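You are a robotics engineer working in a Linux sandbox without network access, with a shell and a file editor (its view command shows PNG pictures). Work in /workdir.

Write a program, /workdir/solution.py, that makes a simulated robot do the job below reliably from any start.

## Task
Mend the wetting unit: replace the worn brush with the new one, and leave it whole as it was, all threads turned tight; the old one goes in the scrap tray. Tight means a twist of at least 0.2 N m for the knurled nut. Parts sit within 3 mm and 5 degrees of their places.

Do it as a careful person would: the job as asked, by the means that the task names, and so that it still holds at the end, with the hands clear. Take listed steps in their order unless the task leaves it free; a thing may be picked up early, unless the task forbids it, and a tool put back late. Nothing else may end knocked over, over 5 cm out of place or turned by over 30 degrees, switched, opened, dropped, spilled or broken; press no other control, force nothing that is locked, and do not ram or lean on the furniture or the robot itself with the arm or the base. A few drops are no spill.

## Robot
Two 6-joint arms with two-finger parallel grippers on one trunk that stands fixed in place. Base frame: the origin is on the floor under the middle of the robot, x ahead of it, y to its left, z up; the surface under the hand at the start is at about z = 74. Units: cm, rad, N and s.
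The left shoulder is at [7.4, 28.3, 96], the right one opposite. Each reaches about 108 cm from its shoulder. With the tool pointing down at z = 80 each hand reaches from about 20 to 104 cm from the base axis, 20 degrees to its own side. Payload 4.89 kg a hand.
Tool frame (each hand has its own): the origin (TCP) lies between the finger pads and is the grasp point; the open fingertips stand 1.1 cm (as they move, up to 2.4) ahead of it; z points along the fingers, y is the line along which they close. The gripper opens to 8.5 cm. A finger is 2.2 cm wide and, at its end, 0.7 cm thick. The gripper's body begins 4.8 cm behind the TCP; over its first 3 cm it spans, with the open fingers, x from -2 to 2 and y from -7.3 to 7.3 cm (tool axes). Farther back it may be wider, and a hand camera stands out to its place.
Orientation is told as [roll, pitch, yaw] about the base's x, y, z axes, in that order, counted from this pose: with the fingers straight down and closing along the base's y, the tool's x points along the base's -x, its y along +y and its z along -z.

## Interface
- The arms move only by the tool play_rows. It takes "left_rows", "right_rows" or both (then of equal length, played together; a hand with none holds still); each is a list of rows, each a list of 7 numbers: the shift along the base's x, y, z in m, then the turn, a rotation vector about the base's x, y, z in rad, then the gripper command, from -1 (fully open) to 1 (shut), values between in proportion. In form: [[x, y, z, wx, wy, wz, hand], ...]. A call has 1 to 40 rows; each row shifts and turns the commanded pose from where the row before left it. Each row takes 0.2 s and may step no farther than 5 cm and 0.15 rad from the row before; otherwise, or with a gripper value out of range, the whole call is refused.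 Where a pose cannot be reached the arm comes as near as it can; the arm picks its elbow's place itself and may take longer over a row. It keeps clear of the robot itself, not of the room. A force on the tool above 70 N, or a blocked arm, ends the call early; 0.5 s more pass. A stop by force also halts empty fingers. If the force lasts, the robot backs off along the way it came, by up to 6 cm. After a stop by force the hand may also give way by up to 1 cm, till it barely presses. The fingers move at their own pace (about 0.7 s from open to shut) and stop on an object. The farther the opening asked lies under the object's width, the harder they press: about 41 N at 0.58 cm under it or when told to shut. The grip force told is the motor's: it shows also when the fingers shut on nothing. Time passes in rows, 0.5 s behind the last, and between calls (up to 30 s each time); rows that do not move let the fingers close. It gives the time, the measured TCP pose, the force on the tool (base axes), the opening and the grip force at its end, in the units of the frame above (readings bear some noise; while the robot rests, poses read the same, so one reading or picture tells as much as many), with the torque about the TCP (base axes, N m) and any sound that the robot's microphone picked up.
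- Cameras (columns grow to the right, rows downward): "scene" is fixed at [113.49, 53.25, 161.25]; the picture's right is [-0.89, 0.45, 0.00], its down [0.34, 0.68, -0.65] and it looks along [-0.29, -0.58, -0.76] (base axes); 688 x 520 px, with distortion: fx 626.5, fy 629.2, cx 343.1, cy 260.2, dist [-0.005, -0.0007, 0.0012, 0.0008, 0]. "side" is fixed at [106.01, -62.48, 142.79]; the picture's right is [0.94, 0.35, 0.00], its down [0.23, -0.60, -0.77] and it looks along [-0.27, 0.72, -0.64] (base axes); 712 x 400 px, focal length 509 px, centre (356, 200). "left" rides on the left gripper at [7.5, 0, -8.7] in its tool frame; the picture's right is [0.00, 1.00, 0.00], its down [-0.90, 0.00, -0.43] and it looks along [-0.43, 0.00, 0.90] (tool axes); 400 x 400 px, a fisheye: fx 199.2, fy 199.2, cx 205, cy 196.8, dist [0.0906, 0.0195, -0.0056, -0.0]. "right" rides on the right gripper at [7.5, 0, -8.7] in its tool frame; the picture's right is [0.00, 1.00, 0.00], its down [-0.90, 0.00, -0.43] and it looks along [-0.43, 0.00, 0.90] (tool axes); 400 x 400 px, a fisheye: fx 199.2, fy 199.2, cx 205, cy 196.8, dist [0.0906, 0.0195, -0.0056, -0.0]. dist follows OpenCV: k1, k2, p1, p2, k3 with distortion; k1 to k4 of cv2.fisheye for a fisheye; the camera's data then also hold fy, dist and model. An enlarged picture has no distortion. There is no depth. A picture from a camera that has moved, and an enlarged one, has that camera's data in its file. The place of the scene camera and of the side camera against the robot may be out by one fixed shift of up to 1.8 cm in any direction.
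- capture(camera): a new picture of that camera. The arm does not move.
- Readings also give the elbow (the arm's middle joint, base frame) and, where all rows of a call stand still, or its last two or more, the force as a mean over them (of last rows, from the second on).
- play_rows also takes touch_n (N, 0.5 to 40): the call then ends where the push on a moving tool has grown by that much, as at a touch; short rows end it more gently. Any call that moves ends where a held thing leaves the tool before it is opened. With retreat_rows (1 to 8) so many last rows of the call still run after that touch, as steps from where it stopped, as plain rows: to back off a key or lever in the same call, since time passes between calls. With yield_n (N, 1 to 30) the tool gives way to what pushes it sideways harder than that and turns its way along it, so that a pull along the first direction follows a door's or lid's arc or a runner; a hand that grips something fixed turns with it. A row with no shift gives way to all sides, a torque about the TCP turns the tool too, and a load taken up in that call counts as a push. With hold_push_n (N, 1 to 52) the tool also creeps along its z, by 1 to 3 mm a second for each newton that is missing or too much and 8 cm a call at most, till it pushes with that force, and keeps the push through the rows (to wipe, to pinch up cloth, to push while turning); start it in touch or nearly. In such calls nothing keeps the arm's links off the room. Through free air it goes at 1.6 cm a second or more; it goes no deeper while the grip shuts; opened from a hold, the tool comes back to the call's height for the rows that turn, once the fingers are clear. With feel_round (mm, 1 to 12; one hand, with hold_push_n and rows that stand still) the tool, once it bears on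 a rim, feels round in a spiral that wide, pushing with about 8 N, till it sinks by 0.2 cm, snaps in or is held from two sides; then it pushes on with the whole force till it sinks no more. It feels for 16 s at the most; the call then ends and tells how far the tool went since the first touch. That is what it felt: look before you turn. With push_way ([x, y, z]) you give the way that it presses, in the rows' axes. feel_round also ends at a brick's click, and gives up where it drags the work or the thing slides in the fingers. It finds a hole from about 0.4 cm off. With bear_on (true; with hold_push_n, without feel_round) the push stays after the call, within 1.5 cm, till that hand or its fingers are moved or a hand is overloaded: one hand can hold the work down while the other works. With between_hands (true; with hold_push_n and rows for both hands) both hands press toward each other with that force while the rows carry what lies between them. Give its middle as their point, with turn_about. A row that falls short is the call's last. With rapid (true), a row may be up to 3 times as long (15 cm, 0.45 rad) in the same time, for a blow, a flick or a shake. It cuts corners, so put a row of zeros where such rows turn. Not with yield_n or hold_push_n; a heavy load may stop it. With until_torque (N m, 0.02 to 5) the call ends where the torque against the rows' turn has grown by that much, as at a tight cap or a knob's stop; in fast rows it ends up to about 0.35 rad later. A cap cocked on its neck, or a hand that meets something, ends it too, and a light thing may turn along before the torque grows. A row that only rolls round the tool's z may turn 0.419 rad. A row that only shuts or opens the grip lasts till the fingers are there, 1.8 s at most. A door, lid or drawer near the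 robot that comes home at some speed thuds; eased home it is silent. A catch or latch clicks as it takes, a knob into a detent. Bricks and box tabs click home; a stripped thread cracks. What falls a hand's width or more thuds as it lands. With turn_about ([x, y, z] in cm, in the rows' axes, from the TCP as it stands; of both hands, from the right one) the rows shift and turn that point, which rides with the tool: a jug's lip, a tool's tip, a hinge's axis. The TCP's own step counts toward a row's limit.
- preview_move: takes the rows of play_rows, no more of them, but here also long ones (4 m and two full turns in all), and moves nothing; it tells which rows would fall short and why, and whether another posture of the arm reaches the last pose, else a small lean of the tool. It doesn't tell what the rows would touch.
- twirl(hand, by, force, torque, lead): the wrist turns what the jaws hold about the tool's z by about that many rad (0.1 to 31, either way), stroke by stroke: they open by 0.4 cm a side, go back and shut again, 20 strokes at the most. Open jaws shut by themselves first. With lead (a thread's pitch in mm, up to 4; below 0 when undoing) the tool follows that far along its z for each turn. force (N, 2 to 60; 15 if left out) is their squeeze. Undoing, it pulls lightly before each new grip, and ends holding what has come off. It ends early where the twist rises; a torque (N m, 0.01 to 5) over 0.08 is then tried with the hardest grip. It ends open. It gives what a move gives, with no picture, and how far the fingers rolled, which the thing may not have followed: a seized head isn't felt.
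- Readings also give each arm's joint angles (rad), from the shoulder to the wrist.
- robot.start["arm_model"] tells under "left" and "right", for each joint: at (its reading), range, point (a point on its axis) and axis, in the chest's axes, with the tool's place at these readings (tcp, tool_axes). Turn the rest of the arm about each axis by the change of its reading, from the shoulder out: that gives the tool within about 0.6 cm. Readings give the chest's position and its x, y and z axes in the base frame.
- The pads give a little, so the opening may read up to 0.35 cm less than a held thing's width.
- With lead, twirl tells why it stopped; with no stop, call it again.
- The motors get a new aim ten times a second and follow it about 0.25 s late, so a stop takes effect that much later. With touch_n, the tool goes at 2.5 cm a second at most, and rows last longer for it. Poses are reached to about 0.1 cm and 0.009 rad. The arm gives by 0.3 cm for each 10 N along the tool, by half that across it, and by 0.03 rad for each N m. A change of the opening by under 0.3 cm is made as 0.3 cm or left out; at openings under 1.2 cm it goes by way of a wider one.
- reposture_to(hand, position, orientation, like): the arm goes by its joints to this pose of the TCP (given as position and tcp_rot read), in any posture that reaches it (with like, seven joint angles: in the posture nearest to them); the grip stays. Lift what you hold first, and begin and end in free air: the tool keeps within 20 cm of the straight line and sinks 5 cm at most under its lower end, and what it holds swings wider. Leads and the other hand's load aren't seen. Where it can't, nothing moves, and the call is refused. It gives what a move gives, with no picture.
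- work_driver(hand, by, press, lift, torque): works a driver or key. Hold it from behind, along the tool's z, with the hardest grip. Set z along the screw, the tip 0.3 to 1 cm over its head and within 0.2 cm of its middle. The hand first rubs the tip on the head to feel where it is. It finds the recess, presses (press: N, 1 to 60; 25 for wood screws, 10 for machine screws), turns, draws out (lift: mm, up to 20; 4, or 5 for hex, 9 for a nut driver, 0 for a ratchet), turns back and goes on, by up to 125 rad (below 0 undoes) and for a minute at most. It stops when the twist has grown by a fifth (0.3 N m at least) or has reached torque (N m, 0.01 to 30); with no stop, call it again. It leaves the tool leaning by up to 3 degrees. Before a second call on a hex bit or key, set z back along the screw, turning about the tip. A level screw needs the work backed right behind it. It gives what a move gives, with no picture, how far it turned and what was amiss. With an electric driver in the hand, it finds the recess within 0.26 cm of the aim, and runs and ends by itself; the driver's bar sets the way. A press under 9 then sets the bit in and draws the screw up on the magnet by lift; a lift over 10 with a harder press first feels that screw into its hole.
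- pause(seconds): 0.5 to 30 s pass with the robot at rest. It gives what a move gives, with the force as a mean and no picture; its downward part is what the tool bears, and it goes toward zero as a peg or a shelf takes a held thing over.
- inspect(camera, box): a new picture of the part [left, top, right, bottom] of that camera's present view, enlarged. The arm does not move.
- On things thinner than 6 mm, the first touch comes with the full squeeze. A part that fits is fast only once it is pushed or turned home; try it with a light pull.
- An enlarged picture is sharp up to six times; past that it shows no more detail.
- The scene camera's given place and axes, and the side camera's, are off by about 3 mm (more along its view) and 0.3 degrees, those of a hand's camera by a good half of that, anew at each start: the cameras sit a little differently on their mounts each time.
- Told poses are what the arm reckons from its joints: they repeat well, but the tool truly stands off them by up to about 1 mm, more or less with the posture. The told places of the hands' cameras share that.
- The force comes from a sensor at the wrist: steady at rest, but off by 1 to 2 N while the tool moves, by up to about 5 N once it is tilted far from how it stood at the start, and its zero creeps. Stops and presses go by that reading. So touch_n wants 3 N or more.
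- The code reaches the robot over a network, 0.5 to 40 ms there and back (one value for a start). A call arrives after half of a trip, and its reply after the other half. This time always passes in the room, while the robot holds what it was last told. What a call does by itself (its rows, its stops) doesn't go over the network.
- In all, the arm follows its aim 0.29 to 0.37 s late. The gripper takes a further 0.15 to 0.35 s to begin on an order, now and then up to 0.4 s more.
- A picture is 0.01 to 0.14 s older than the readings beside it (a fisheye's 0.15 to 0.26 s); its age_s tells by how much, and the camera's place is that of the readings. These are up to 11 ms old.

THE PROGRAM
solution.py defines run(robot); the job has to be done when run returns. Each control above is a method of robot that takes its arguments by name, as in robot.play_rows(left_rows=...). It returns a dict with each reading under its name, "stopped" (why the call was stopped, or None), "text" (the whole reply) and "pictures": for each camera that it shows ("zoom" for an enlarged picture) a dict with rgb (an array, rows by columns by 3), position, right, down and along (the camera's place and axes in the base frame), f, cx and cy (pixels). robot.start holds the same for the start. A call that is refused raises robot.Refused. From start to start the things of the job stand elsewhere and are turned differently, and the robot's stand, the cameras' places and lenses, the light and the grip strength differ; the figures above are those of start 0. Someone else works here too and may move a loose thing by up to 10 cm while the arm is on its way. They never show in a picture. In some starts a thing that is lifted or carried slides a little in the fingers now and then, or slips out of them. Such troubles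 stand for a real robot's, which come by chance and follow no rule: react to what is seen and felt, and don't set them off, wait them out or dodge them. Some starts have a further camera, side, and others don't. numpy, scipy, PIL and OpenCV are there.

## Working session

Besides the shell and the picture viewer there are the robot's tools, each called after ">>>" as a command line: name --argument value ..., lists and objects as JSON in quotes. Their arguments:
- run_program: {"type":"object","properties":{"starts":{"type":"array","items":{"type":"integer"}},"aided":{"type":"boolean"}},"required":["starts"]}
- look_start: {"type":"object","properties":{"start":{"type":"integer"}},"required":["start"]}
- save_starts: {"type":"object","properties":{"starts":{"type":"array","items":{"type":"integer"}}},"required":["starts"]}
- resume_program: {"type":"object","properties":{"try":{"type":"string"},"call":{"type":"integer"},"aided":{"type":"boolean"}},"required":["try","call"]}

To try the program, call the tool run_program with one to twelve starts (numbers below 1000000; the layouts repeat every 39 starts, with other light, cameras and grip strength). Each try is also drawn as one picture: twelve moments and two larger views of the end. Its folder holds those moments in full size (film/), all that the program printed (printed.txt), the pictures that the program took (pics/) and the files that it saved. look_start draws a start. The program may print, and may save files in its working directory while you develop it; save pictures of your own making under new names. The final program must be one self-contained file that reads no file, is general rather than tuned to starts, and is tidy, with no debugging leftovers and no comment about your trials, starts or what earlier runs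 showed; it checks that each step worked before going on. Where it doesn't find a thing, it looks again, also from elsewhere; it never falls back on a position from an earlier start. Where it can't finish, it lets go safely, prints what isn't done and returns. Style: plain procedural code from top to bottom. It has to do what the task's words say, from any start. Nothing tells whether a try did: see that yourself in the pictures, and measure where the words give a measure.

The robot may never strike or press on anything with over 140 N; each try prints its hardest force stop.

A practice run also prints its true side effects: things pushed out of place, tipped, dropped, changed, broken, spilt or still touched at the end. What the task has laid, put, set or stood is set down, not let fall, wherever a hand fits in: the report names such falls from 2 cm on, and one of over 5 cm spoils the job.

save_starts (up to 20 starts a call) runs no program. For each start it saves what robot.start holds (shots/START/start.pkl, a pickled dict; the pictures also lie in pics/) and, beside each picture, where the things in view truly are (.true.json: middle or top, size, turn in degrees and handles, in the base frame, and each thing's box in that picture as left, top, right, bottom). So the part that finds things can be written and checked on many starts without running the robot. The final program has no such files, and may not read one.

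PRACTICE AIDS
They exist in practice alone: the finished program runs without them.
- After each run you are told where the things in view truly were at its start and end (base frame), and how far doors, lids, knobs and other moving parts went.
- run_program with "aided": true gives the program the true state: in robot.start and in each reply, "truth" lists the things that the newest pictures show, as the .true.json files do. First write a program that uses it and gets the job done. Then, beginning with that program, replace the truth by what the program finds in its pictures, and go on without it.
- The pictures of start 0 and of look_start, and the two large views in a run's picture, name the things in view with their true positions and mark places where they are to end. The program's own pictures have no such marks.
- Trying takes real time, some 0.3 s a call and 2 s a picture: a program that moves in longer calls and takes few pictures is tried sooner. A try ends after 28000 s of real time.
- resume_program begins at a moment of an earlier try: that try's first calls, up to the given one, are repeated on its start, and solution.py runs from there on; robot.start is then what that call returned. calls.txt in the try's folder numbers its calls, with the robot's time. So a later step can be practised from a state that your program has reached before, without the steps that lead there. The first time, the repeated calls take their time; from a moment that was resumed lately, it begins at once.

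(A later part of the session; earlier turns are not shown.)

```bash
cd /workdir && cat dev/p2_vision.py
```

```text
# ---------------------------------------------------------------------------- reading pictures

def axes_of(picture):
    return np.array([picture['right'], picture['down'], picture['along']], float)


def fisheye_radius(picture, angle):
    return angle * np.polyval([*picture['dist'][::-1], 1.0], angle ** 2)


def project(picture, points):
    local = (np.asarray(points, float) - picture['position']) @ axes_of(picture).T
    x, y, z = np.moveaxis(local, -1, 0)
    if picture.get('model') == 'fisheye':
        radius = np.hypot(x, y) + 1e-9
        scale = fisheye_radius(picture, np.minimum(np.arctan2(radius, z), 1.5)) / radius
    else:
        scale = 1 / np.maximum(z, 0.1)
    return np.stack([picture['cx'] + picture['f'] * x * scale,
                     picture['cy'] + picture.get('fy', picture['f']) * y * scale], -1)


def on_plane(picture, pixel, z):
    """Where the ray through a pixel meets the level plane at height z."""
    x = (pixel[0] - picture['cx']) / picture['f']
    y = (pixel[1] - picture['cy']) / picture.get('fy', picture['f'])
    ahead = 1.0
    if picture.get('model') == 'fisheye':
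        angles = np.linspace(0, 1.5, 200)
        radius = np.hypot(x, y) + 1e-9
        ahead = radius / np.tan(np.interp(radius, fisheye_radius(picture, angles), angles))
    ray = np.array([x, y, ahead]) @ axes_of(picture)
    return picture['position'] + ray * (z - picture['position'][2]) / min(ray[2], -0.01)


def balanced(picture, blur):
    """The picture's colours with the table as white."""
    return cv2.GaussianBlur(picture['rgb'].astype(np.float32), (0, 0), blur) / np.float32(picture['white'])


def colour_mask(picture, colour):
    red, green, blue = cv2.split(balanced(picture, 0.9))
    if colour == 'pale':
        about = cv2.medianBlur(np.uint8(np.clip(100 * green, 0, 255)), 151) / 100
        return (green > 1.09 * about) & (about > 0.6) & (blue > 0.85 * red) & (blue < 1.04 * red)
    if colour == 'green':
        return green > 1.17 * red + 0.018
    if colour == 'red':
        return (red > 1.9 * green + 0.03) & (blue > 0.55 * green)
    warm = (green > 0.55 * red) & (green < 1.05 * red) & (blue < 0.8 * red - 0.015)
    gold = warm & (blue < np.maximum(0.48 * red - 0.05, red - 0.48))
    if colour == 'gold':
        return gold
    if colour == 'brown':
        return warm & ~gold & (red < 0.9)
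    grey = np.log(balanced(picture, 0.6)[..., 0] + 0.1)
    rough = np.abs(grey - cv2.medianBlur(grey, 5))
    return warm & (cv2.GaussianBlur(rough, (0, 0), 3) > 0.02)


def distance_maps(picture, channel):
    """For each direction, how far each pixel lies from an edge of the channel that faces that way."""
    if channel in picture:
        return picture[channel]
    if channel == 'bristles':
        layers = [cv2.medianBlur(colour_mask(picture, channel).astype(np.uint8), 7) > 0]
    else:
        if channel in ('light', 'crease'):
            image = balanced(picture, 1.0)[..., :2].mean(2)
        else:
            image = cv2.medianBlur(colour_mask(picture, channel).astype(np.uint8), 5).astype(np.float32)
            image = cv2.GaussianBlur(image, (0, 0), 1.5)
        du, dv = (cv2.Sobel(image, cv2.CV_32F, *way) * 1000 for way in ((1, 0), (0, 1)))
        edges = cv2.Canny(du.astype(np.int16), dv.astype(np.int16), 70, 140, L2gradient=True) > 0
        period = np.pi if channel == 'crease' else 2 * np.pi
        facing = np.arctan2(dv, du)
        layers = [edges & (np.abs(wrapped(facing - k * 2 * np.pi / BINS, period)) < 0.5) for k in range(BINS)]
    picture[channel] = np.vstack([np.minimum(cv2.distanceTransform((~layer).astype(np.uint8), cv2.DIST_L2, 5), 999)
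                                  for layer in layers])
    return picture[channel]


def match(name, pictures, poses, slack, stride=1):
    """How well the thing's marks lie on the pictures' edges at each pose, from 0 to 1."""
    if len(poses) > 2000:
        return np.concatenate([match(name, pictures, poses[i:i + 2000], slack, stride)
                               for i in range(0, len(poses), 2000)])
    shares = []
    for channel, _, marks in LOOKS[name]:
        points, tangents, faces, others = np.moveaxis(marks[::stride], 1, 0)
        hits = counts = 0.0
        for picture in pictures:
            height, width = picture['rgb'].shape[:2]
            rotation = np.float32(axes_of(picture) @ poses[:, :3, :3])
            origin = np.float32((poses[:, :3, 3] - picture['position']) @ axes_of(picture).T)
            eye = -np.einsum('nij,ni->nj', rotation, origin)
            shows = (eye @ faces.T >= (points * faces).sum(1)) & (eye @ others.T <= (points * others).sum(1))
            x, y, z = np.moveaxis(rotation @ points.T + origin[..., None], 1, 0)
            tx, ty, tz = np.moveaxis(rotation @ tangents.T, 1, 0)
            scale = np.float32(picture['f']) / np.maximum(z, 1)
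            u, v = np.float32(picture['cx'] - 0.5) + x * scale, np.float32(picture['cy'] - 0.5) + y * scale
            inside = (u > 0) & (u < width - 1) & (v > 0) & (v < height - 1)
            maps = distance_maps(picture, channel)
            layer = np.rint(np.arctan2(x * tz - tx * z, ty * z - y * tz) * np.float32(BINS / 2 / np.pi))
            v += layer % (len(maps) // height) * height
            off = cv2.remap(maps, u, v, cv2.INTER_LINEAR) / (scale * slack)
            hits = hits + ((shows & inside) / (1 + off * off)).sum(1)
            counts = counts + shows.sum(1) * picture.get('share', 1.0)
        shares.append(hits / np.maximum(counts, 0.1 * len(points) * len(pictures)))
    return sum(weight * np.minimum(share, 3 * shares[0]) for (_, weight, _), share in zip(LOOKS[name], shares))


def nudged(poses, steps, axes=np.eye(3)):
    """Poses shifted and turned about their own origins by steps that are given in these axes."""
    out = np.broadcast_to(poses, (len(steps), 4, 4)).copy()
    out[:, :3, 3] += steps[:, :3] @ axes.T
    out[:, :3, :3] = Rotation.from_rotvec(steps[:, 3:] @ axes.T).as_matrix() @ out[:, :3, :3]
    return out


def refine(name, pictures, pose, spread, axes=np.eye(3), slack=0.04):
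    """The best pose near the given one, and its match; spread says how far off each freedom may be."""
    mean, cover = np.zeros(6), np.diag(np.square(spread) + 1e-12)
    for i in range(26):
        count = 1000 if i < 2 else 200
        steps = mean + RANDOM.standard_normal((count, 6)) @ np.linalg.cholesky(cover + 1e-14 * np.eye(6)).T
        steps = np.clip(steps, -3 * np.array(spread), 3 * np.array(spread))
        scores = match(name, pictures, nudged(pose, steps, axes), max(slack, 0.6 * max(spread[:3]) * 0.8 ** i))
        best = steps[np.argsort(-scores)[:20]] - mean
        mean, cover = mean + best.mean(0), 0.35 * cover + 0.65 * best.T @ best / len(best)
    pose = nudged(pose, mean[None], axes)
    return pose[0], match(name, pictures, pose, 2 * slack)[0]


def best_pose(name, pictures, spot, tilts=None):
    """The thing's likeliest pose near a spot and its match: on the table at one of these tilts, or else anyhow."""
    kind, tumbled = KIND[name], tilts is None
    reach, count = 2.0 + 0.3 * RADIUS[kind], 60000 if tumbled else 12000 * len(tilts)
    rests = np.array([resting(kind, tilt) for tilt in tilts or TILTS[kind]])
    poses = nudged(shift(*spot[:2], table_z()) @ RANDOM.choice(rests, count),
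                   RANDOM.uniform(-1, 1, (count, 6)) * [reach, reach, 0, 0, 0, np.pi])
    if tumbled:
        leans = RANDOM.standard_normal((count, 6)) * [0, 0, 0, 1, 1, 0]
        poses = nudged(poses, leans * RANDOM.choice([0.1, 0.4 if kind == 'plate' else 0.8], (count, 1)))
        poses[:, 2, 3] += table_z() - lowest(SOLID[kind], poses) + 6 * RANDOM.uniform(0, 1, count) ** 2
    freedom = np.array([1, 1, tumbled, tumbled, tumbled, 1]) / np.repeat([1, 0.7 * RADIUS[kind]], 3)
    scores = match(name, pictures, poses, 0.6, 3)
    poses = poses[np.argsort(-scores)[:300]]
    for size, kept in zip(np.geomspace(0.5, 0.06, 16), np.geomspace(300, 8, 16).astype(int)):
        steps = RANDOM.standard_normal((len(poses), 4500 // len(poses), 6)) * freedom * size * 0.7
        steps[:, 0] = 0
        tries = nudged(np.repeat(poses, steps.shape[1], 0), steps.reshape(-1, 6))
        tries[:, 2, 3] += np.maximum(table_z() - 0.05 - lowest(SOLID[kind], tries), 0)
        scores = match(name, pictures, tries, size, 2).reshape(len(poses), -1)
        poses = tries.reshape(len(poses), -1, 4, 4)[np.arange(len(poses)), scores.argmax(1)]
        poses = poses[np.argsort(-scores.max(1))[:kept]]
    starts = list(poses[:2])
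    if kind == 'nut':
        starts += [level(*poses[0, :2, 3], lowest(SOLID[kind], poses[0]), 0) @ rest for rest in rests[[0, -1]]]
    if tumbled:
        starts.append(poses[0] @ turn(x=np.pi))
    freedom[2] = max(tumbled, 0.35 * (len(pictures) > 1))
    fits = [refine(name, pictures, start, spread * freedom) for start in starts for spread in (0.12, 0.25)]
    fits = [(pose, score - 0.4 * max(table_z() - 0.2 - lowest(SOLID[kind], pose), 0)) for pose, score in fits]
    pose, score = max(fits, key=lambda fit: fit[1])
    sunk = table_z() - lowest(SOLID[kind], pose)
    return shift(z=max(sunk, 0) if tumbled else sunk) @ pose, score


def strays(picture, name, height, unknown=()):
    """The patches of a thing's colour that no known thing explains, as (place, area)."""
    colour, least = COLOUR[name]
    mask = cv2.medianBlur(colour_mask(picture, colour).astype(np.uint8), 3)
    for known in places.keys() - lost - {*unknown}:
        if KIND[known] in ('leaflet', KIND[name]):
            outline = cv2.convexHull(np.int32(project(picture, carried(places[known], CLOUD[KIND[known]]))))
            cv2.drawContours(mask, [outline], 0, 0, cv2.FILLED)
            cv2.drawContours(mask, [outline], 0, 0, 7)
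    mask = cv2.morphologyEx(mask, cv2.MORPH_CLOSE, np.ones((5, 5), np.uint8))
    _, _, stats, middles = cv2.connectedComponentsWithStats(mask)
    found = []
    for pixels, middle in zip(stats[1:, cv2.CC_STAT_AREA], middles[1:]):
        place = on_plane(picture, middle + 0.5, table_z() + height)
        area = pixels * (np.linalg.norm(place - picture['position']) / picture['f']) ** 2
        if 25 < place[0] < 125 and abs(place[1]) < 75 and area > least:
            found.append((place, area))
    return sorted(found, key=lambda patch: -patch[1])


def nut_pair(picture):
    """The unit's rough pose from its two nuts, or None."""
    nuts = [patch for patch in strays(picture, 'nut 1', PLATE_TOP + FOOT['nut'], NUTS) if 2.2 < patch[1] < 13]
    pairs = [(abs(np.linalg.norm(a - b) - 2 * STUD) + 0.15 * (abs(size_a - 6) + abs(size_b - 6)), a, b)
             for (a, size_a), (b, size_b) in itertools.combinations(nuts, 2)]
    misfit, a, b = min(pairs, key=lambda pair: pair[0], default=(np.inf, None, None))
    if misfit > 1.8:
        return None
    return level(*(a + b)[:2] / 2, table_z(), np.arctan2(*(b - a)[1::-1]) % np.pi)


def print_match(picture, stands):
    """How like the leaflet's print the picture is for each stand (x, y, yaw), from -1 to 1."""
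    a, b = (grid.ravel() for grid in np.mgrid[-20:21:2.0, -13:14:2.0])
    paper = -sum(dark * np.exp(-0.7 * (((a - x) / w) ** 2 + ((b - y) / h) ** 2) ** 2) for x, y, w, h, dark in PRINT)
    paper = (paper - paper.mean()) / paper.std()
    x, y, z = carried(SHEET, np.column_stack([a, b, 0 * a])).T
    cos, sin = np.cos(stands[:, 2:]), np.sin(stands[:, 2:])
    points = np.stack([stands[:, :1] + cos * x - sin * y, stands[:, 1:2] + sin * x + cos * y,
                       table_z() + z + 0 * cos], -1)
    if 'soft' not in picture:
        picture['soft'] = balanced(picture, picture['f'] / 125).mean(2)
    seen = cv2.remap(picture['soft'], np.float32(project(picture, points)), None, cv2.INTER_LINEAR, borderValue=0.6)
    return seen @ paper / len(paper) / (seen.std(1) + 0.01)


def find_leaflet(picture):
    """How well the leaflet's print shows where it shows best, and the leaflet's pose there."""
    found = []
    for yaw in np.arange(0, 2 * np.pi, 0.17):
        stands = np.array([(x, y, yaw) for x in np.arange(24, 110, 2.5) for y in np.arange(-56, 57, 2.5)])
        scores = print_match(picture, stands)
        found.append((scores.max(), stands[scores.argmax()]))
    score, stand = max(found, key=lambda one: one[0])
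    for size in (1.0, 0.5, 0.2):
        stands = stand + RANDOM.uniform(-size, size, (500, 3)) * [2.5, 2.5, 0.2]
        scores = print_match(picture, stands)
        score, stand = scores.max(), stands[scores.argmax()]
    return score, level(*stand[:2], table_z(), stand[2])
```

```bash
cd /workdir && cat dev/p3_room.py
```

```text
# ---------------------------------------------------------------------------- room to move
# A solid is a list of boxes, each a middle and a half size.

def mirrored(*boxes):
    return np.unique([np.multiply(box, (x, y, 1, 1, 1, 1)) + 0.0
                      for box in boxes for x in (1, -1) for y in (1, -1)], axis=0)


def filled(boxes, step):
    grids = [np.meshgrid(*(np.linspace(m - h, m + h, int(2 * h / step) + 2) for m, h in zip(box[:3], box[3:])))
             for box in boxes]
    return np.vstack([np.reshape(grid, (3, -1)).T for grid in grids])


SOLID = {'nut': mirrored((0, 0, 0, 1.3, 0.45, 0.55), (0, 0, 0, 0.45, 1.3, 0.55), (0, 0, 0, 0.97, 0.97, 0.55),
                         (0, 0, -0.85, 0.55, 0.55, 0.3)),
         'plate': mirrored((0, 0, 0, 7.2, 2.4, 0.5)),
         'brush': mirrored((0, 0, 0, 3.9, 1.5, 0.9), (0, 0, 2.35, 3.0, 0.7, 1.45)),
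         'tray': mirrored((0, 0, -1.3, 6.5, 5.0, 0.2), (0, 4.85, 0, 6.5, 0.15, 1.5), (6.35, 0, 0, 0.15, 5.0, 1.5)),
         'unit': mirrored((0, 0, 0.2, 8.5, 5.1, 0.15), (0, 4.95, 1.35, 8.5, 0.15, 1.0),     # trough
                          (8.35, 0, 1.35, 0.15, 5.1, 1.0),
                          (5.8, 0, 1.7, 1.2, 1.4, 1.3), (5.8, 0, 4.2, 0.3, 0.3, 1.2),       # posts and studs
                          (0, 0, 0.8, 4.3, 1.15, 0.4), (3.3, 1.77, 1.2, 1.05, 0.19, 0.7),   # the brush's seat
                          (4.16, 0, 1.2, 0.19, 1.95, 0.7),
                          (9.55, 0, 0.35, 1.05, 1.05, 0.35), (6.0, 6.1, 1.5, 0.4, 1.0, 0.4))}
CLOUD = {kind: filled(boxes, 0.7) for kind, boxes in SOLID.items()}
CLOUD['leaflet'] = np.vstack([carried(SHEET, filled([(0, 0, 0, 22.2, 16.0, 1.2)], 1.5)),
                              filled([(0, 0, 0.3, 22.0, 10.6, 0.3)], 1.5)])


def resting(kind, tilt):
    """A thing's pose on the table when it is tipped over its side by so many degrees."""
    pose = turn(x=np.radians(tilt))
    return shift(z=-lowest(SOLID[kind], pose)) @ pose


def tip_ahead(opening):
    """How far the fingertips stand ahead of the TCP."""
    return np.sqrt(5.75 ** 2 - (opening / 2 - 0.55) ** 2) - 3.3


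def hand_solid(opening):
    """The space that the hand takes at this opening and while it shuts by another cm."""
    half, tip = opening / 2, tip_ahead(opening - 1.0)
    gripper = mirrored((0, half + 0.125, tip - 0.25, 1.1, 0.625, 0.25), (0, half + 0.475, tip - 2.1, 1.1, 0.975, 1.6),
                       (0, half + 1.55, tip - 5.4, 2.0, 2.05, 1.7), (0, 0, -6.2, 2.0, 7.3, 1.8),
                       (0, 0, -14.0, 4.0, 6.5, 6.5))
    return np.vstack([gripper, (7.75, 0, -10.5, 3.75, 2.6, 3.5)])


def home(hand):
    return shift(55, 42 * SIDE[hand], 112) @ DOWN


def arm_shape(hand, poses):
    """For each pose of the tool: the arm's corners from hand to shoulder, its spare reach and its wrist's roll."""
    base = hands[hand]['base']
    wrist = poses[:, :3, 3] - WRIST * poses[:, :3, 2]
    x, y, _ = (wrist - base).T
    azimuth = np.arctan2(y, x) + SIDE[hand] * np.arcsin(13.4 / np.maximum(np.hypot(x, y), 13.4))
    across = np.column_stack([-np.sin(azimuth), np.cos(azimuth), 0 * azimuth])
    ahead = np.cross(poses[:, :3, 2], across)
    ahead /= np.linalg.norm(ahead, axis=1, keepdims=True) + 1e-9
    outward = 13.4 * SIDE[hand] * across
    span = wrist - 10 * ahead + outward - base
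    stretch = np.linalg.norm(span, axis=1, keepdims=True)
    along = (stretch ** 2 + 42.5 ** 2 - 39.2 ** 2) / (2 * stretch)
    elbow = base + (span * along + np.cross(span, across) * np.sqrt(np.maximum(42.5 ** 2 - along ** 2, 0))) / stretch
    corners = [wrist + 5 * poses[:, :3, 2], wrist, wrist - 10 * ahead, base + span, elbow, elbow - outward,
               base - outward]
    roll = np.arctan2(-(poses[:, :3, 1] * ahead).sum(1), -(poses[:, :3, 0] * ahead).sum(1))
    joints = np.minimum(2.88 - np.abs(roll), -2 * (poses[:, 2, 2] + np.cos(MOST_LEAN)))
    return np.stack(corners, 1), np.min([STRETCH - stretch[:, 0], stretch[:, 0] - 32, 20 * joints], axis=0), roll


def strain(hand, poses):
    """How awkward it is to work at each pose: 0 at ease, infinite out of reach."""
    spare = np.minimum(arm_shape(hand, poses)[1], arm_shape(hand, shift(z=6) @ poses)[1])
    return np.where(spare > 0, 0.16 * np.maximum(7 - spare, 0) ** 2, np.inf)


def nearest_hand(pose):
    return min(hands, key=lambda hand: np.linalg.norm(pose[:2, 3] - hands[hand]['base'][:2]))


def loads():
    return {state['load'] for state in hands.values()}


def loaded_hand():
    return next((hand for hand in hands if hands[hand]['load']), None)


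def surroundings(*but):
    """The points of all things that stand in known places."""
    names = places.keys() - lost - {*but} - loads()
    return cKDTree(np.vstack([NONE, *(carried(places[name], CLOUD[KIND[name]]) for name in sorted(names))]))


def gap(boxes, pose, around):
    """How far a solid at this pose stays from the table and the things around, up to 3 cm."""
    points = (around.data - pose[:3, 3]) @ pose[:3, :3]
    points = points[(np.abs(points) < (np.abs(boxes[:, :3]) + boxes[:, 3:]).max(0) + 3).all(1)].T
    beyond = (np.abs(points - boxes[:, :3, None]) - boxes[:, 3:, None]).max(1)
    return min(lowest(boxes, pose) - table_z(), beyond.min(initial=3.0))


def arm_room(hand, pose, around):
    """How far the arm stays from everything else, and from the end of its reach, with the tool at this pose."""
    (corners,), (reach,), _ = arm_shape(hand, pose[None])
    links = np.linspace(corners[:-1], corners[1:], 14)
    spare = np.minimum(around.query(links, distance_upper_bound=9)[0], links[..., 2] - table_z() - 2.0)
    spare = np.minimum(spare, np.linalg.norm(links - home(OTHER[hand])[:3, 3] - 10 * UP, axis=2) - 11)
    return min(2 * reach + 2, (spare - [4.2, 4.5, 5.5, 4.2, 5.5, 5.0]).min() + min(link['doubt'] / 8, 1))


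def room(hand, pose, opening, around, loaded=True):
    """How far arm, hand and load stay from everything else with the tool at this pose."""
    gaps = [arm_room(hand, pose, around), gap(hand_solid(opening), pose, around)]
    if loaded and hands[hand]['load']:
        gaps.append(gap(SOLID[KIND[hands[hand]['load']]], pose @ hands[hand]['hold'], around))
    return min(gaps)


def pose_numbers(hand, pose):
    """Place, lean and yaw of the tool, the yaw counted within the wrist's range."""
    axis = np.cross(-UP, pose[:3, 2])
    lean = axis / (np.linalg.norm(axis) + 1e-12) * (np.pi - tilt_of(pose))
    about = np.arctan2(*(pose[:3, 3] - hands[hand]['base'])[1::-1]) + arm_shape(hand, pose[None])[2][0]
    return np.array([*pose[:3, 3], *lean[:2], about + wrapped(yaw_of(turn(*-lean) @ pose @ DOWN) - about)])


def through(stops, step):
    """The tool's poses on straight lines between stops, with a rest at each."""
    poses = []
    for a, b in zip(stops, stops[1:]):
        way = b - a
        count = int(np.ceil(max(np.linalg.norm(way[:3]) / step, (np.hypot(*way[3:5]) + abs(way[5])) / 0.14)))
        for x, y, z, lean_x, lean_y, yaw in np.linspace(a, b, count + 1)[1:]:
            poses.append(shift(x, y, z) @ turn(lean_x, lean_y) @ turn(z=yaw) @ DOWN)
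        poses += poses[-1:] * min(count, 1)
    return poses


def route(hand, goal, opening):
    """The stops of the lowest clear way to a pose, or None. Near its ends it may be as narrow as they are."""
    around = surroundings()
    ends = np.array([hands[hand]['aim'], goal])
    spare = [room(hand, end, opening, around) - 0.1 for end in ends]
    a, b = (pose_numbers(hand, end) for end in ends)
    up = np.eye(6)[2]
    rises = sorted(itertools.product((0, 0.5, 1.2, 2.5, 5, 9, 15, 22, 30), repeat=2),
                   key=lambda rise: sum(rise) + 3 * max(a[2] + rise[0], b[2] + rise[1]))
    for wanted, x, y in ((1.5, 0, 0), (1.5, 8, 0), (1.5, -8, 0), (1.5, 15, 12), (1.5, 0, 15), (0.5, 0, 0), (0.5, -8, 6)):
        for rise_a, rise_b in rises:
            detour = [(a + b + up * (rise_a + rise_b)) / 2 + [x, y * SIDE[hand], 0, 0, 0, 0]] if x or y else []
            stops = [a, a + up * rise_a, *detour, b + up * rise_b, b]
            poses = RANDOM.permutation([goal, *through(stops, 1.0)])
            needs = (spare + 0.2 * np.linalg.norm(poses[:, None, :2, 3] - ends[:, :2, 3], axis=2)).min(1)
            if all(room(hand, pose, opening, around) > min(need, wanted) for pose, need in zip(poses, needs)):
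                return stops
    return None


# ---------------------------------------------------------------------------- moving

def tool(hand):
    """The measured pose of a hand's tool."""
    pose = shift(*link[hand + '_position'])
    pose[:3, :3] = Rotation.from_euler('xyz', link[hand + '_tcp_rot']).as_matrix()
    return pose @ DOWN


def play(hand, poses, opening=None, **limit):
    """Leads the tool through the poses. Tells whether the given limit on touch or torque stopped it."""
    state, stopped = hands[hand], None
    if opening is not None:
        state['opening'] = min(opening, WIDE)
    while poses and not stopped:
        rows = [[*(b - a)[:3, 3] / 100, *turn_between(a, b), 1 - 2 * state['opening'] / WIDE]
                for a, b in zip([state['aim'], *poses], poses[:40])]
        link.update(link['robot'].play_rows(**{hand + '_rows': np.round(rows, 8).tolist()}, **limit))
        stopped = link['stopped']
        state['aim'], poses = tool(hand) if stopped else poses[:40][-1], poses[40:]
    name = state['load']
    if name:
        places[name] = tool(hand) @ state['hold']
        if abs(link[hand + '_grip_width'] - state['width']) > 0.3 or 'left the tool' in (stopped or ''):
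            state['load'] = None
            lost.add(name)
            fallen.add(name)
            raise Trouble(f'the {name} slipped from the fingers')
    if stopped and 'asked' not in stopped:
        raise Trouble(stopped)
    return bool(stopped)


def slide(hand, goal, step=2.0):
    """Moves straight to a pose and comes to rest."""
    play(hand, through([pose_numbers(hand, pose) for pose in (hands[hand]['aim'], goal)], step) + [goal])


def feel(hand, start, way, step, force):
    """Moves from the start along a way till the tool meets this force. Tells whether it did."""
    length = np.linalg.norm(way)
    touched = play(hand, [shift(*way * part) @ start for part in np.linspace(0, 1, int(length / step) + 2)],
                   touch_n=force)
    if touched:
        hands[hand]['aim'] = shift(*way * ((tool(hand) - start)[:3, 3] @ way) / length ** 2) @ start
    return touched


def grip(hand, opening):
    play(hand, [hands[hand]['aim']], opening)


def travel(hand, goal, opening=WIDE):
    """Goes to a pose in free air by a clear way, with the other arm out of the way."""
    if apart(hands[OTHER[hand]]['aim'], home(OTHER[hand])) > 1 and apart(goal, home(hand)) > 1:
        travel(OTHER[hand], home(OTHER[hand]))
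    state = hands[hand]
    state['aim'] = tool(hand)
    opening = 0.0 if state['load'] else opening
    stops = route(hand, goal, max(opening, link[hand + '_grip_width']))
    if stops is None:
        raise Trouble(f'the {hand} hand finds no clear way')
    play(hand, through(stops, 2.0 if state['load'] else 4.0) + [goal], opening)


def trimmed(hand):
    """The present aim, set right by what the tool misses it by. Sideways the wrist does that: it steps finer."""
    aim = hands[hand]['aim']
    outward = (aim[:3, 3] - hands[hand]['base']) * [1, 1, 0]
    outward /= np.linalg.norm(outward)
    miss = (aim - tool(hand))[:3, 3]
    swing = turn(*miss @ np.cross(UP, outward) / WRIST * outward @ aim[:3, :3])
    return shift(*outward * (miss @ outward) + UP * miss) @ aim @ shift(z=-WRIST) @ swing @ shift(z=WRIST)


def rolled(start, angle, step=0.4):
    """The poses of a roll about the tool's own axis, counter-clockwise as seen from above."""
    return [start @ turn(z=-part) for part in np.linspace(0, angle, int(abs(angle) / step) + 2)[1:]]
```

```bash
cd /workdir && cat dev/p4_find.py
```

```text
# ---------------------------------------------------------------------------- finding things

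def mounted(picture, pose):
    """The place and axes of a picture's camera, carried by a pose."""
    return dict(zip(('right', 'down', 'along'), axes_of(picture) @ pose[:3, :3].T),
                position=carried(pose, picture['position']))


def corrected(camera, picture):
    """A picture with its camera's white and measured place."""
    lens = cameras[camera]
    return {**picture, **mounted(lens, tool(camera) if camera in hands else np.eye(4)), 'white': lens['white']}


def take(camera):
    return corrected(camera, link['robot'].capture(camera=camera)['pictures'][camera])


def zoom(camera, points, margin):
    """An enlarged picture of the points and a margin round them."""
    lens = corrected(camera, cameras[camera])
    size = np.array(lens['rgb'].shape[1::-1])
    pixels = project(lens, points[:, None] + margin * np.vstack([np.eye(3), -np.eye(3)]))
    pixels = np.clip(pixels.reshape(-1, 2), 0, size)
    half = size * np.clip((np.ptp(pixels, axis=0) / size).max(), 1 / 6, 0.9) / 2
    middle = np.clip((pixels.min(0) + pixels.max(0)) / 2, half, size - half)
    box = [int(edge) for edge in (*(middle - half), *(middle + half))]
    return corrected(camera, link['robot'].inspect(camera=camera, box=box)['pictures']['zoom'])


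def zoom_on_spot(camera, name, spot):
    radius = 1.15 * RADIUS[KIND[name]] + 2.0
    ring = [(radius * np.cos(a), radius * np.sin(a), z) for a in np.arange(12) * np.pi / 6 for z in (0, 5.5)]
    return zoom(camera, carried(shift(*spot[:2], table_z()), ring), 0)


def set_up_camera(camera):
    """Learns a camera's lens and white, and a hand camera's place on the tool from the open fingers."""
    lens = cameras[camera] = dict(link['robot'].capture(camera=camera)['pictures'][camera])
    u, v = project(lens, [(x, y, table_z()) for x in range(62, 100, 2) for y in range(-36, 37, 2)]).astype(int).T
    shown = (u >= 0) & (u < lens['rgb'].shape[1]) & (v >= 0) & (v < lens['rgb'].shape[0])
    colours = lens['rgb'][v[shown], u[shown]] if shown.any() else lens['rgb'].reshape(-1, 3)
    lens['white'] = np.median(colours[colours[:, 1] >= 0.6 * np.percentile(colours[:, 1], 75)], 0)
    if camera in hands:
        pose = tool(camera)
        lens.update(mounted(lens, np.linalg.inv(pose)))
        views = [{**zoom(camera, carried(pose, [(0, y, 0.2)]), 2.3), 'share': 0.5} for y in (-4.6, 4.6)]
        seen, score = refine('fingertips', views, pose, [0.4, 0.4, 0.4, 0, 0, 0], slack=0.015)
        if score > 0.5:
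            lens.update(mounted(lens, np.linalg.inv(seen) @ pose))


def stand_over(hand, spot, height, yaw=0.0, ahead=2.0):
    """Takes the hand as near as it safely gets to where its camera looks down on a spot."""
    around = surroundings()
    azimuth = np.arctan2(*(spot[:2] - hands[hand]['base'][:2])[::-1])
    ahead = 11 if hands[hand]['load'] else ahead
    best = level(*spot[:2], table_z() + height, azimuth + yaw) @ shift(x=ahead) @ DOWN
    for step in sorted(itertools.product(range(-39, 22, 3), range(-24, 25, 4), (0, 4, 9, 16)), key=np.linalg.norm):
        if room(hand, shift(*step) @ best, WIDE, around) > 2:
            return travel(hand, shift(*step) @ best)
    raise Trouble(f'the {hand} hand finds no place to look from')


def record(name, pose):
    """Notes where a thing was found, unless its twin is there. Of poses that look alike it keeps the nearest."""
    kind = KIND[name]
    if any(KIND[other] == kind and apart(places[other], pose) < 1.2 for other in places.keys() - lost):
        return False
    if kind == 'nut':
        flat = abs(pose[2, 2]) > 0.997
        yaw = yaw_of(places['unit']) if flat else np.arctan2(pose[0, 2], -pose[1, 2])
        pose = level(*pose[:3, 3], yaw) @ turn(x=np.pi * (pose[2, 2] < 0) if flat else tilt_of(pose))
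    elif name in places and pose[:3, 0] @ places[name][:3, 0] < 0:
        pose = pose @ turn(z=np.pi)
    places[name] = pose
    lost.discard(name)
    return True


def likely_spots(name, pictures):
    """The two places where a lost thing most likely is, by its colour and by where it was last."""
    last = places.get(name, places['unit'])[:3, 3]
    ranked = [(np.linalg.norm(spot - last) - 5 * min(area / COLOUR[name][1], 5), spot) for picture in pictures
              for spot, area in strays(picture, name, np.clip(last[2] - table_z(), 1.3, 2.5))]
    spots = []
    for _, spot in sorted(ranked + [(3.0, last)] * (name in places), key=lambda one: one[0]):
        if all(np.linalg.norm((spot - other)[:2]) > 2 for other in spots):
            spots.append(spot)
    return spots[:2]


def spot_from_afar(name, camera, picture):
    """Looks for a thing that stands on the table without moving. Tells whether it is there."""
    for spot in likely_spots(name, [picture]):
        pose, score = best_pose(name, [zoom_on_spot(camera, name, spot)], spot, [0])
        if score > 0.5 and record(name, pose):
            return True
    return False


def spot_from_near(name, hand, spot, least):
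    """Looks at a spot from three sides for a thing that may lie anyhow. Tells whether it is there."""
    views, kind = [], KIND[name]
    for yaw in (-1.9, 0.0, 1.9):
        stand_over(hand, spot, 10 + RADIUS[kind], yaw, -1.5 - RADIUS[kind] / 2)
        views.append(zoom_on_spot(hand, name, spot))
    pose, score = best_pose(name, views, spot, TILTS[kind])
    if name != 'tray':
        tumbled, better = best_pose(name, views, spot)
        propped = surroundings().query(carried(tumbled, CLOUD[kind]))[0].min() < 0.8
        grounded = lowest(SOLID[kind], tumbled) < table_z() + 0.4
        if better > score + (0.05 if propped else 0.2 if grounded else 1):
            pose, score = tumbled, better
    return score > least and record(name, pose)


def find(name):
    """Searches for a thing: round its last place, with every camera from afar, then all over the table."""
    last = places.get(name, places['unit'])
    lookouts = [last, None, shift(x=8) @ last, shift(y=25) @ places['unit'], shift(y=-25) @ places['unit']]
    for lookout, least in zip(lookouts, (0.45, 0.42, 0.38, 0.35, 0.35)):
        if lookout is None:
            for hand in hands:
                if not hands[hand]['load']:
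                    travel(hand, home(hand))
            pictures = [take(camera) for camera in cameras]
        else:
            hand = loaded_hand() or nearest_hand(lookout)
            stand_over(hand, lookout[:3, 3], 20)
            pictures = [take(hand)]
        for spot in likely_spots(name, pictures):
            if spot_from_near(name, loaded_hand() or nearest_hand(shift(*spot)), spot, least):
                return
    raise Trouble(f'the {name} is nowhere to be seen')


def locate(hand, name, least=0.45, rise=0.0):
    """Tells how far a thing is from its known place. One view is enough to measure it anew if it is upright."""
    kind = KIND[name]
    picture = zoom(hand, carried(places[name], CLOUD[kind]), 1.0)
    spread = [0.4, 0.4, rise, 0, 0, 0 if kind == 'nut' else 0.04]
    pose, score = refine(name, [picture], places[name], spread, slack=SLACK[kind])
    if score < least:
        lost.add(name)
        raise Trouble(f'the {name} is not where it should be')
    off = apart(pose, places[name])
    if off > 0.9 or tilt_of(pose) < 0.1:
        places[name] = pose
    return off


def look_in_hand(hand):
    """Measures how the load lies between the fingers: as it was gripped, slid, swung or far off centre."""
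    state, pose = hands[hand], tool(hand)
    name, kind = state['load'], KIND[state['load']]
    views = [zoom(hand, carried(places[name], CLOUD[kind]), 0.8)]
    best, score = None, 0.25
    for along, out, swing in ((0.15, 0, 0), (0.25, 0.35, 0), (0.25, 0.35, 0.08), (0.4 * RADIUS[kind], 0.4, 0.2)):
        seen, better = refine(name, views, places[name], [along, 0, out, 0, swing, 0], pose[:3, :3], SLACK[kind])
        if better > score + 0.06:
            best, score = seen, better
    if best is None:
        raise Trouble(f'the {name} does not show between the fingers')
    places[name], state['hold'] = best, np.linalg.inv(pose) @ best


def over_unit(points, margin=0.0):
    return (np.abs(carried(np.linalg.inv(places['unit']), points)[..., :2]) < np.add((8.5, 5.1), margin)).all(-1).any()


def on_unit(name):
    return over_unit(carried(places[name], CLOUD[KIND[name]]))


def stands(name):
    """Whether a thing stands upright on the table."""
    low = places[name][2, 3] < table_z() + FOOT[KIND[name]] + 0.3
    return low and tilt_of(places[name]) < 0.1 and not on_unit(name)


def keep_track():
    """Notices by their colours when things that stand on the table have been moved."""
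    picture = take('scene')
    for name in ('tray', 'new brush', *NUTS):
        if name in lost or not stands(name):
            continue
        if any(np.linalg.norm(spot - places[name][:3, 3]) < 11 + RADIUS[KIND[name]] and not over_unit(spot, 2.5)
               for spot, _ in strays(picture, name, 1.3)):
            lost.add(name)
            if not spot_from_afar(name, 'scene', picture):
                find(name)


def look_all_round():
    """A picture from each camera. Notes where the leaflet stands if one of them shows it."""
    pictures = {camera: take(camera) for camera in cameras}
    score, leaflet = max((find_leaflet(picture) for picture in pictures.values()), key=lambda one: one[0])
    if score > 0.55:
        places['leaflet'] = leaflet
    return pictures


def look_for_unit():
    """The unit's rough pose, if need be as seen with a hand held over the table."""
    for hand in (None, *hands):
        if hand:
            travel(hand, shift(75, 15 * SIDE[hand], 110) @ turn(z=-1.5 * SIDE[hand]) @ DOWN)
        pairs = [pair for pair in map(nut_pair, look_all_round().values()) if pair is not None]
        if pairs:
            return min(pairs, key=lambda a: sum(min(apart(a, b), 5) for b in pairs) + RANDOM.uniform(0, link['doubt']))
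    raise Trouble('the wetting unit is nowhere to be seen')


def assemble_at(unit):
    """Notes the unit's pose, with all its parts in their seats."""
    seats['plate'] = unit @ shift(z=PLATE_TOP - FOOT['plate'])
    seats['worn brush'] = seats['new brush'] = unit @ shift(z=SEAT_FLOOR + FOOT['brush'])
    for name in NUTS:
        seats[name] = unit @ shift(END[name] * STUD, 0, PLATE_TOP + FOOT['nut'])
    places.update({name: seats[name] for name in (*NUTS, 'plate', 'worn brush')}, unit=unit)


def measure_unit(views, guess, spread, slack):
    """The unit's pose from the outlines of its nuts."""
    up = shift(z=PLATE_TOP + FOOT['nut'])
    pose, score = refine('both nuts', views, guess @ up, spread, slack=slack)
    if score < 0.4:
        raise Trouble('the nuts of the wetting unit do not show clearly')
    return pose @ np.linalg.inv(up)


def sight_unit(camera, rise):
    """The unit's pose as a camera sees it near its known place."""
    picture = zoom(camera, np.array([seats[name][:3, 3] for name in NUTS]), 5.0)
    guess = nut_pair(picture)
    if guess is None or apart(guess, places['unit']) > 5:
        raise Trouble('the wetting unit is not where it seemed to be')
    return measure_unit([picture], guess, [0.3, 0.3, rise, 0, 0, 0.02], 0.06)


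def survey():
    """Measures the unit from close by, sets the fixed cameras right by it and finds the tray and the new brush."""
    places.clear()
    assemble_at(look_for_unit())
    hand = nearest_hand(places['unit'])
    stand_over(hand, places['unit'][:3, 3], 19)
    assemble_at(sight_unit(hand, 0.5))
    seen = []
    for yaw in (0, np.pi):
        travel(hand, places['unit'] @ level(0, 0, 11.5, yaw) @ DOWN)
        views = [{**zoom(hand, carried(seats[name], CLOUD['nut']), 1.1), 'share': 0.5} for name in NUTS]
        seen.append(measure_unit(views, places['unit'], [0.2, 0.2, 0.2, 0, 0, 0.01], SLACK['nut']))
    assemble_at(level(*sum(seen)[:3, 3] / 2, yaw_of(sum(seen))))
    travel(hand, home(hand))
    for camera in sorted(cameras.keys() - hands.keys()):
        with contextlib.suppress(Trouble):
            error = (places['unit'] - sight_unit(camera, 0.0))[:3, 3]
            cameras[camera].update(mounted(cameras[camera], shift(*error)))
    fitters.update({name: nearest_hand(seat) if name in NUTS else hand for name, seat in seats.items()})
    threads.update({name: True for name in NUTS})
    lost.update(('tray', 'new brush'))
    for camera, picture in look_all_round().items():
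        for name in sorted(lost):
            spot_from_afar(name, camera, picture)
```

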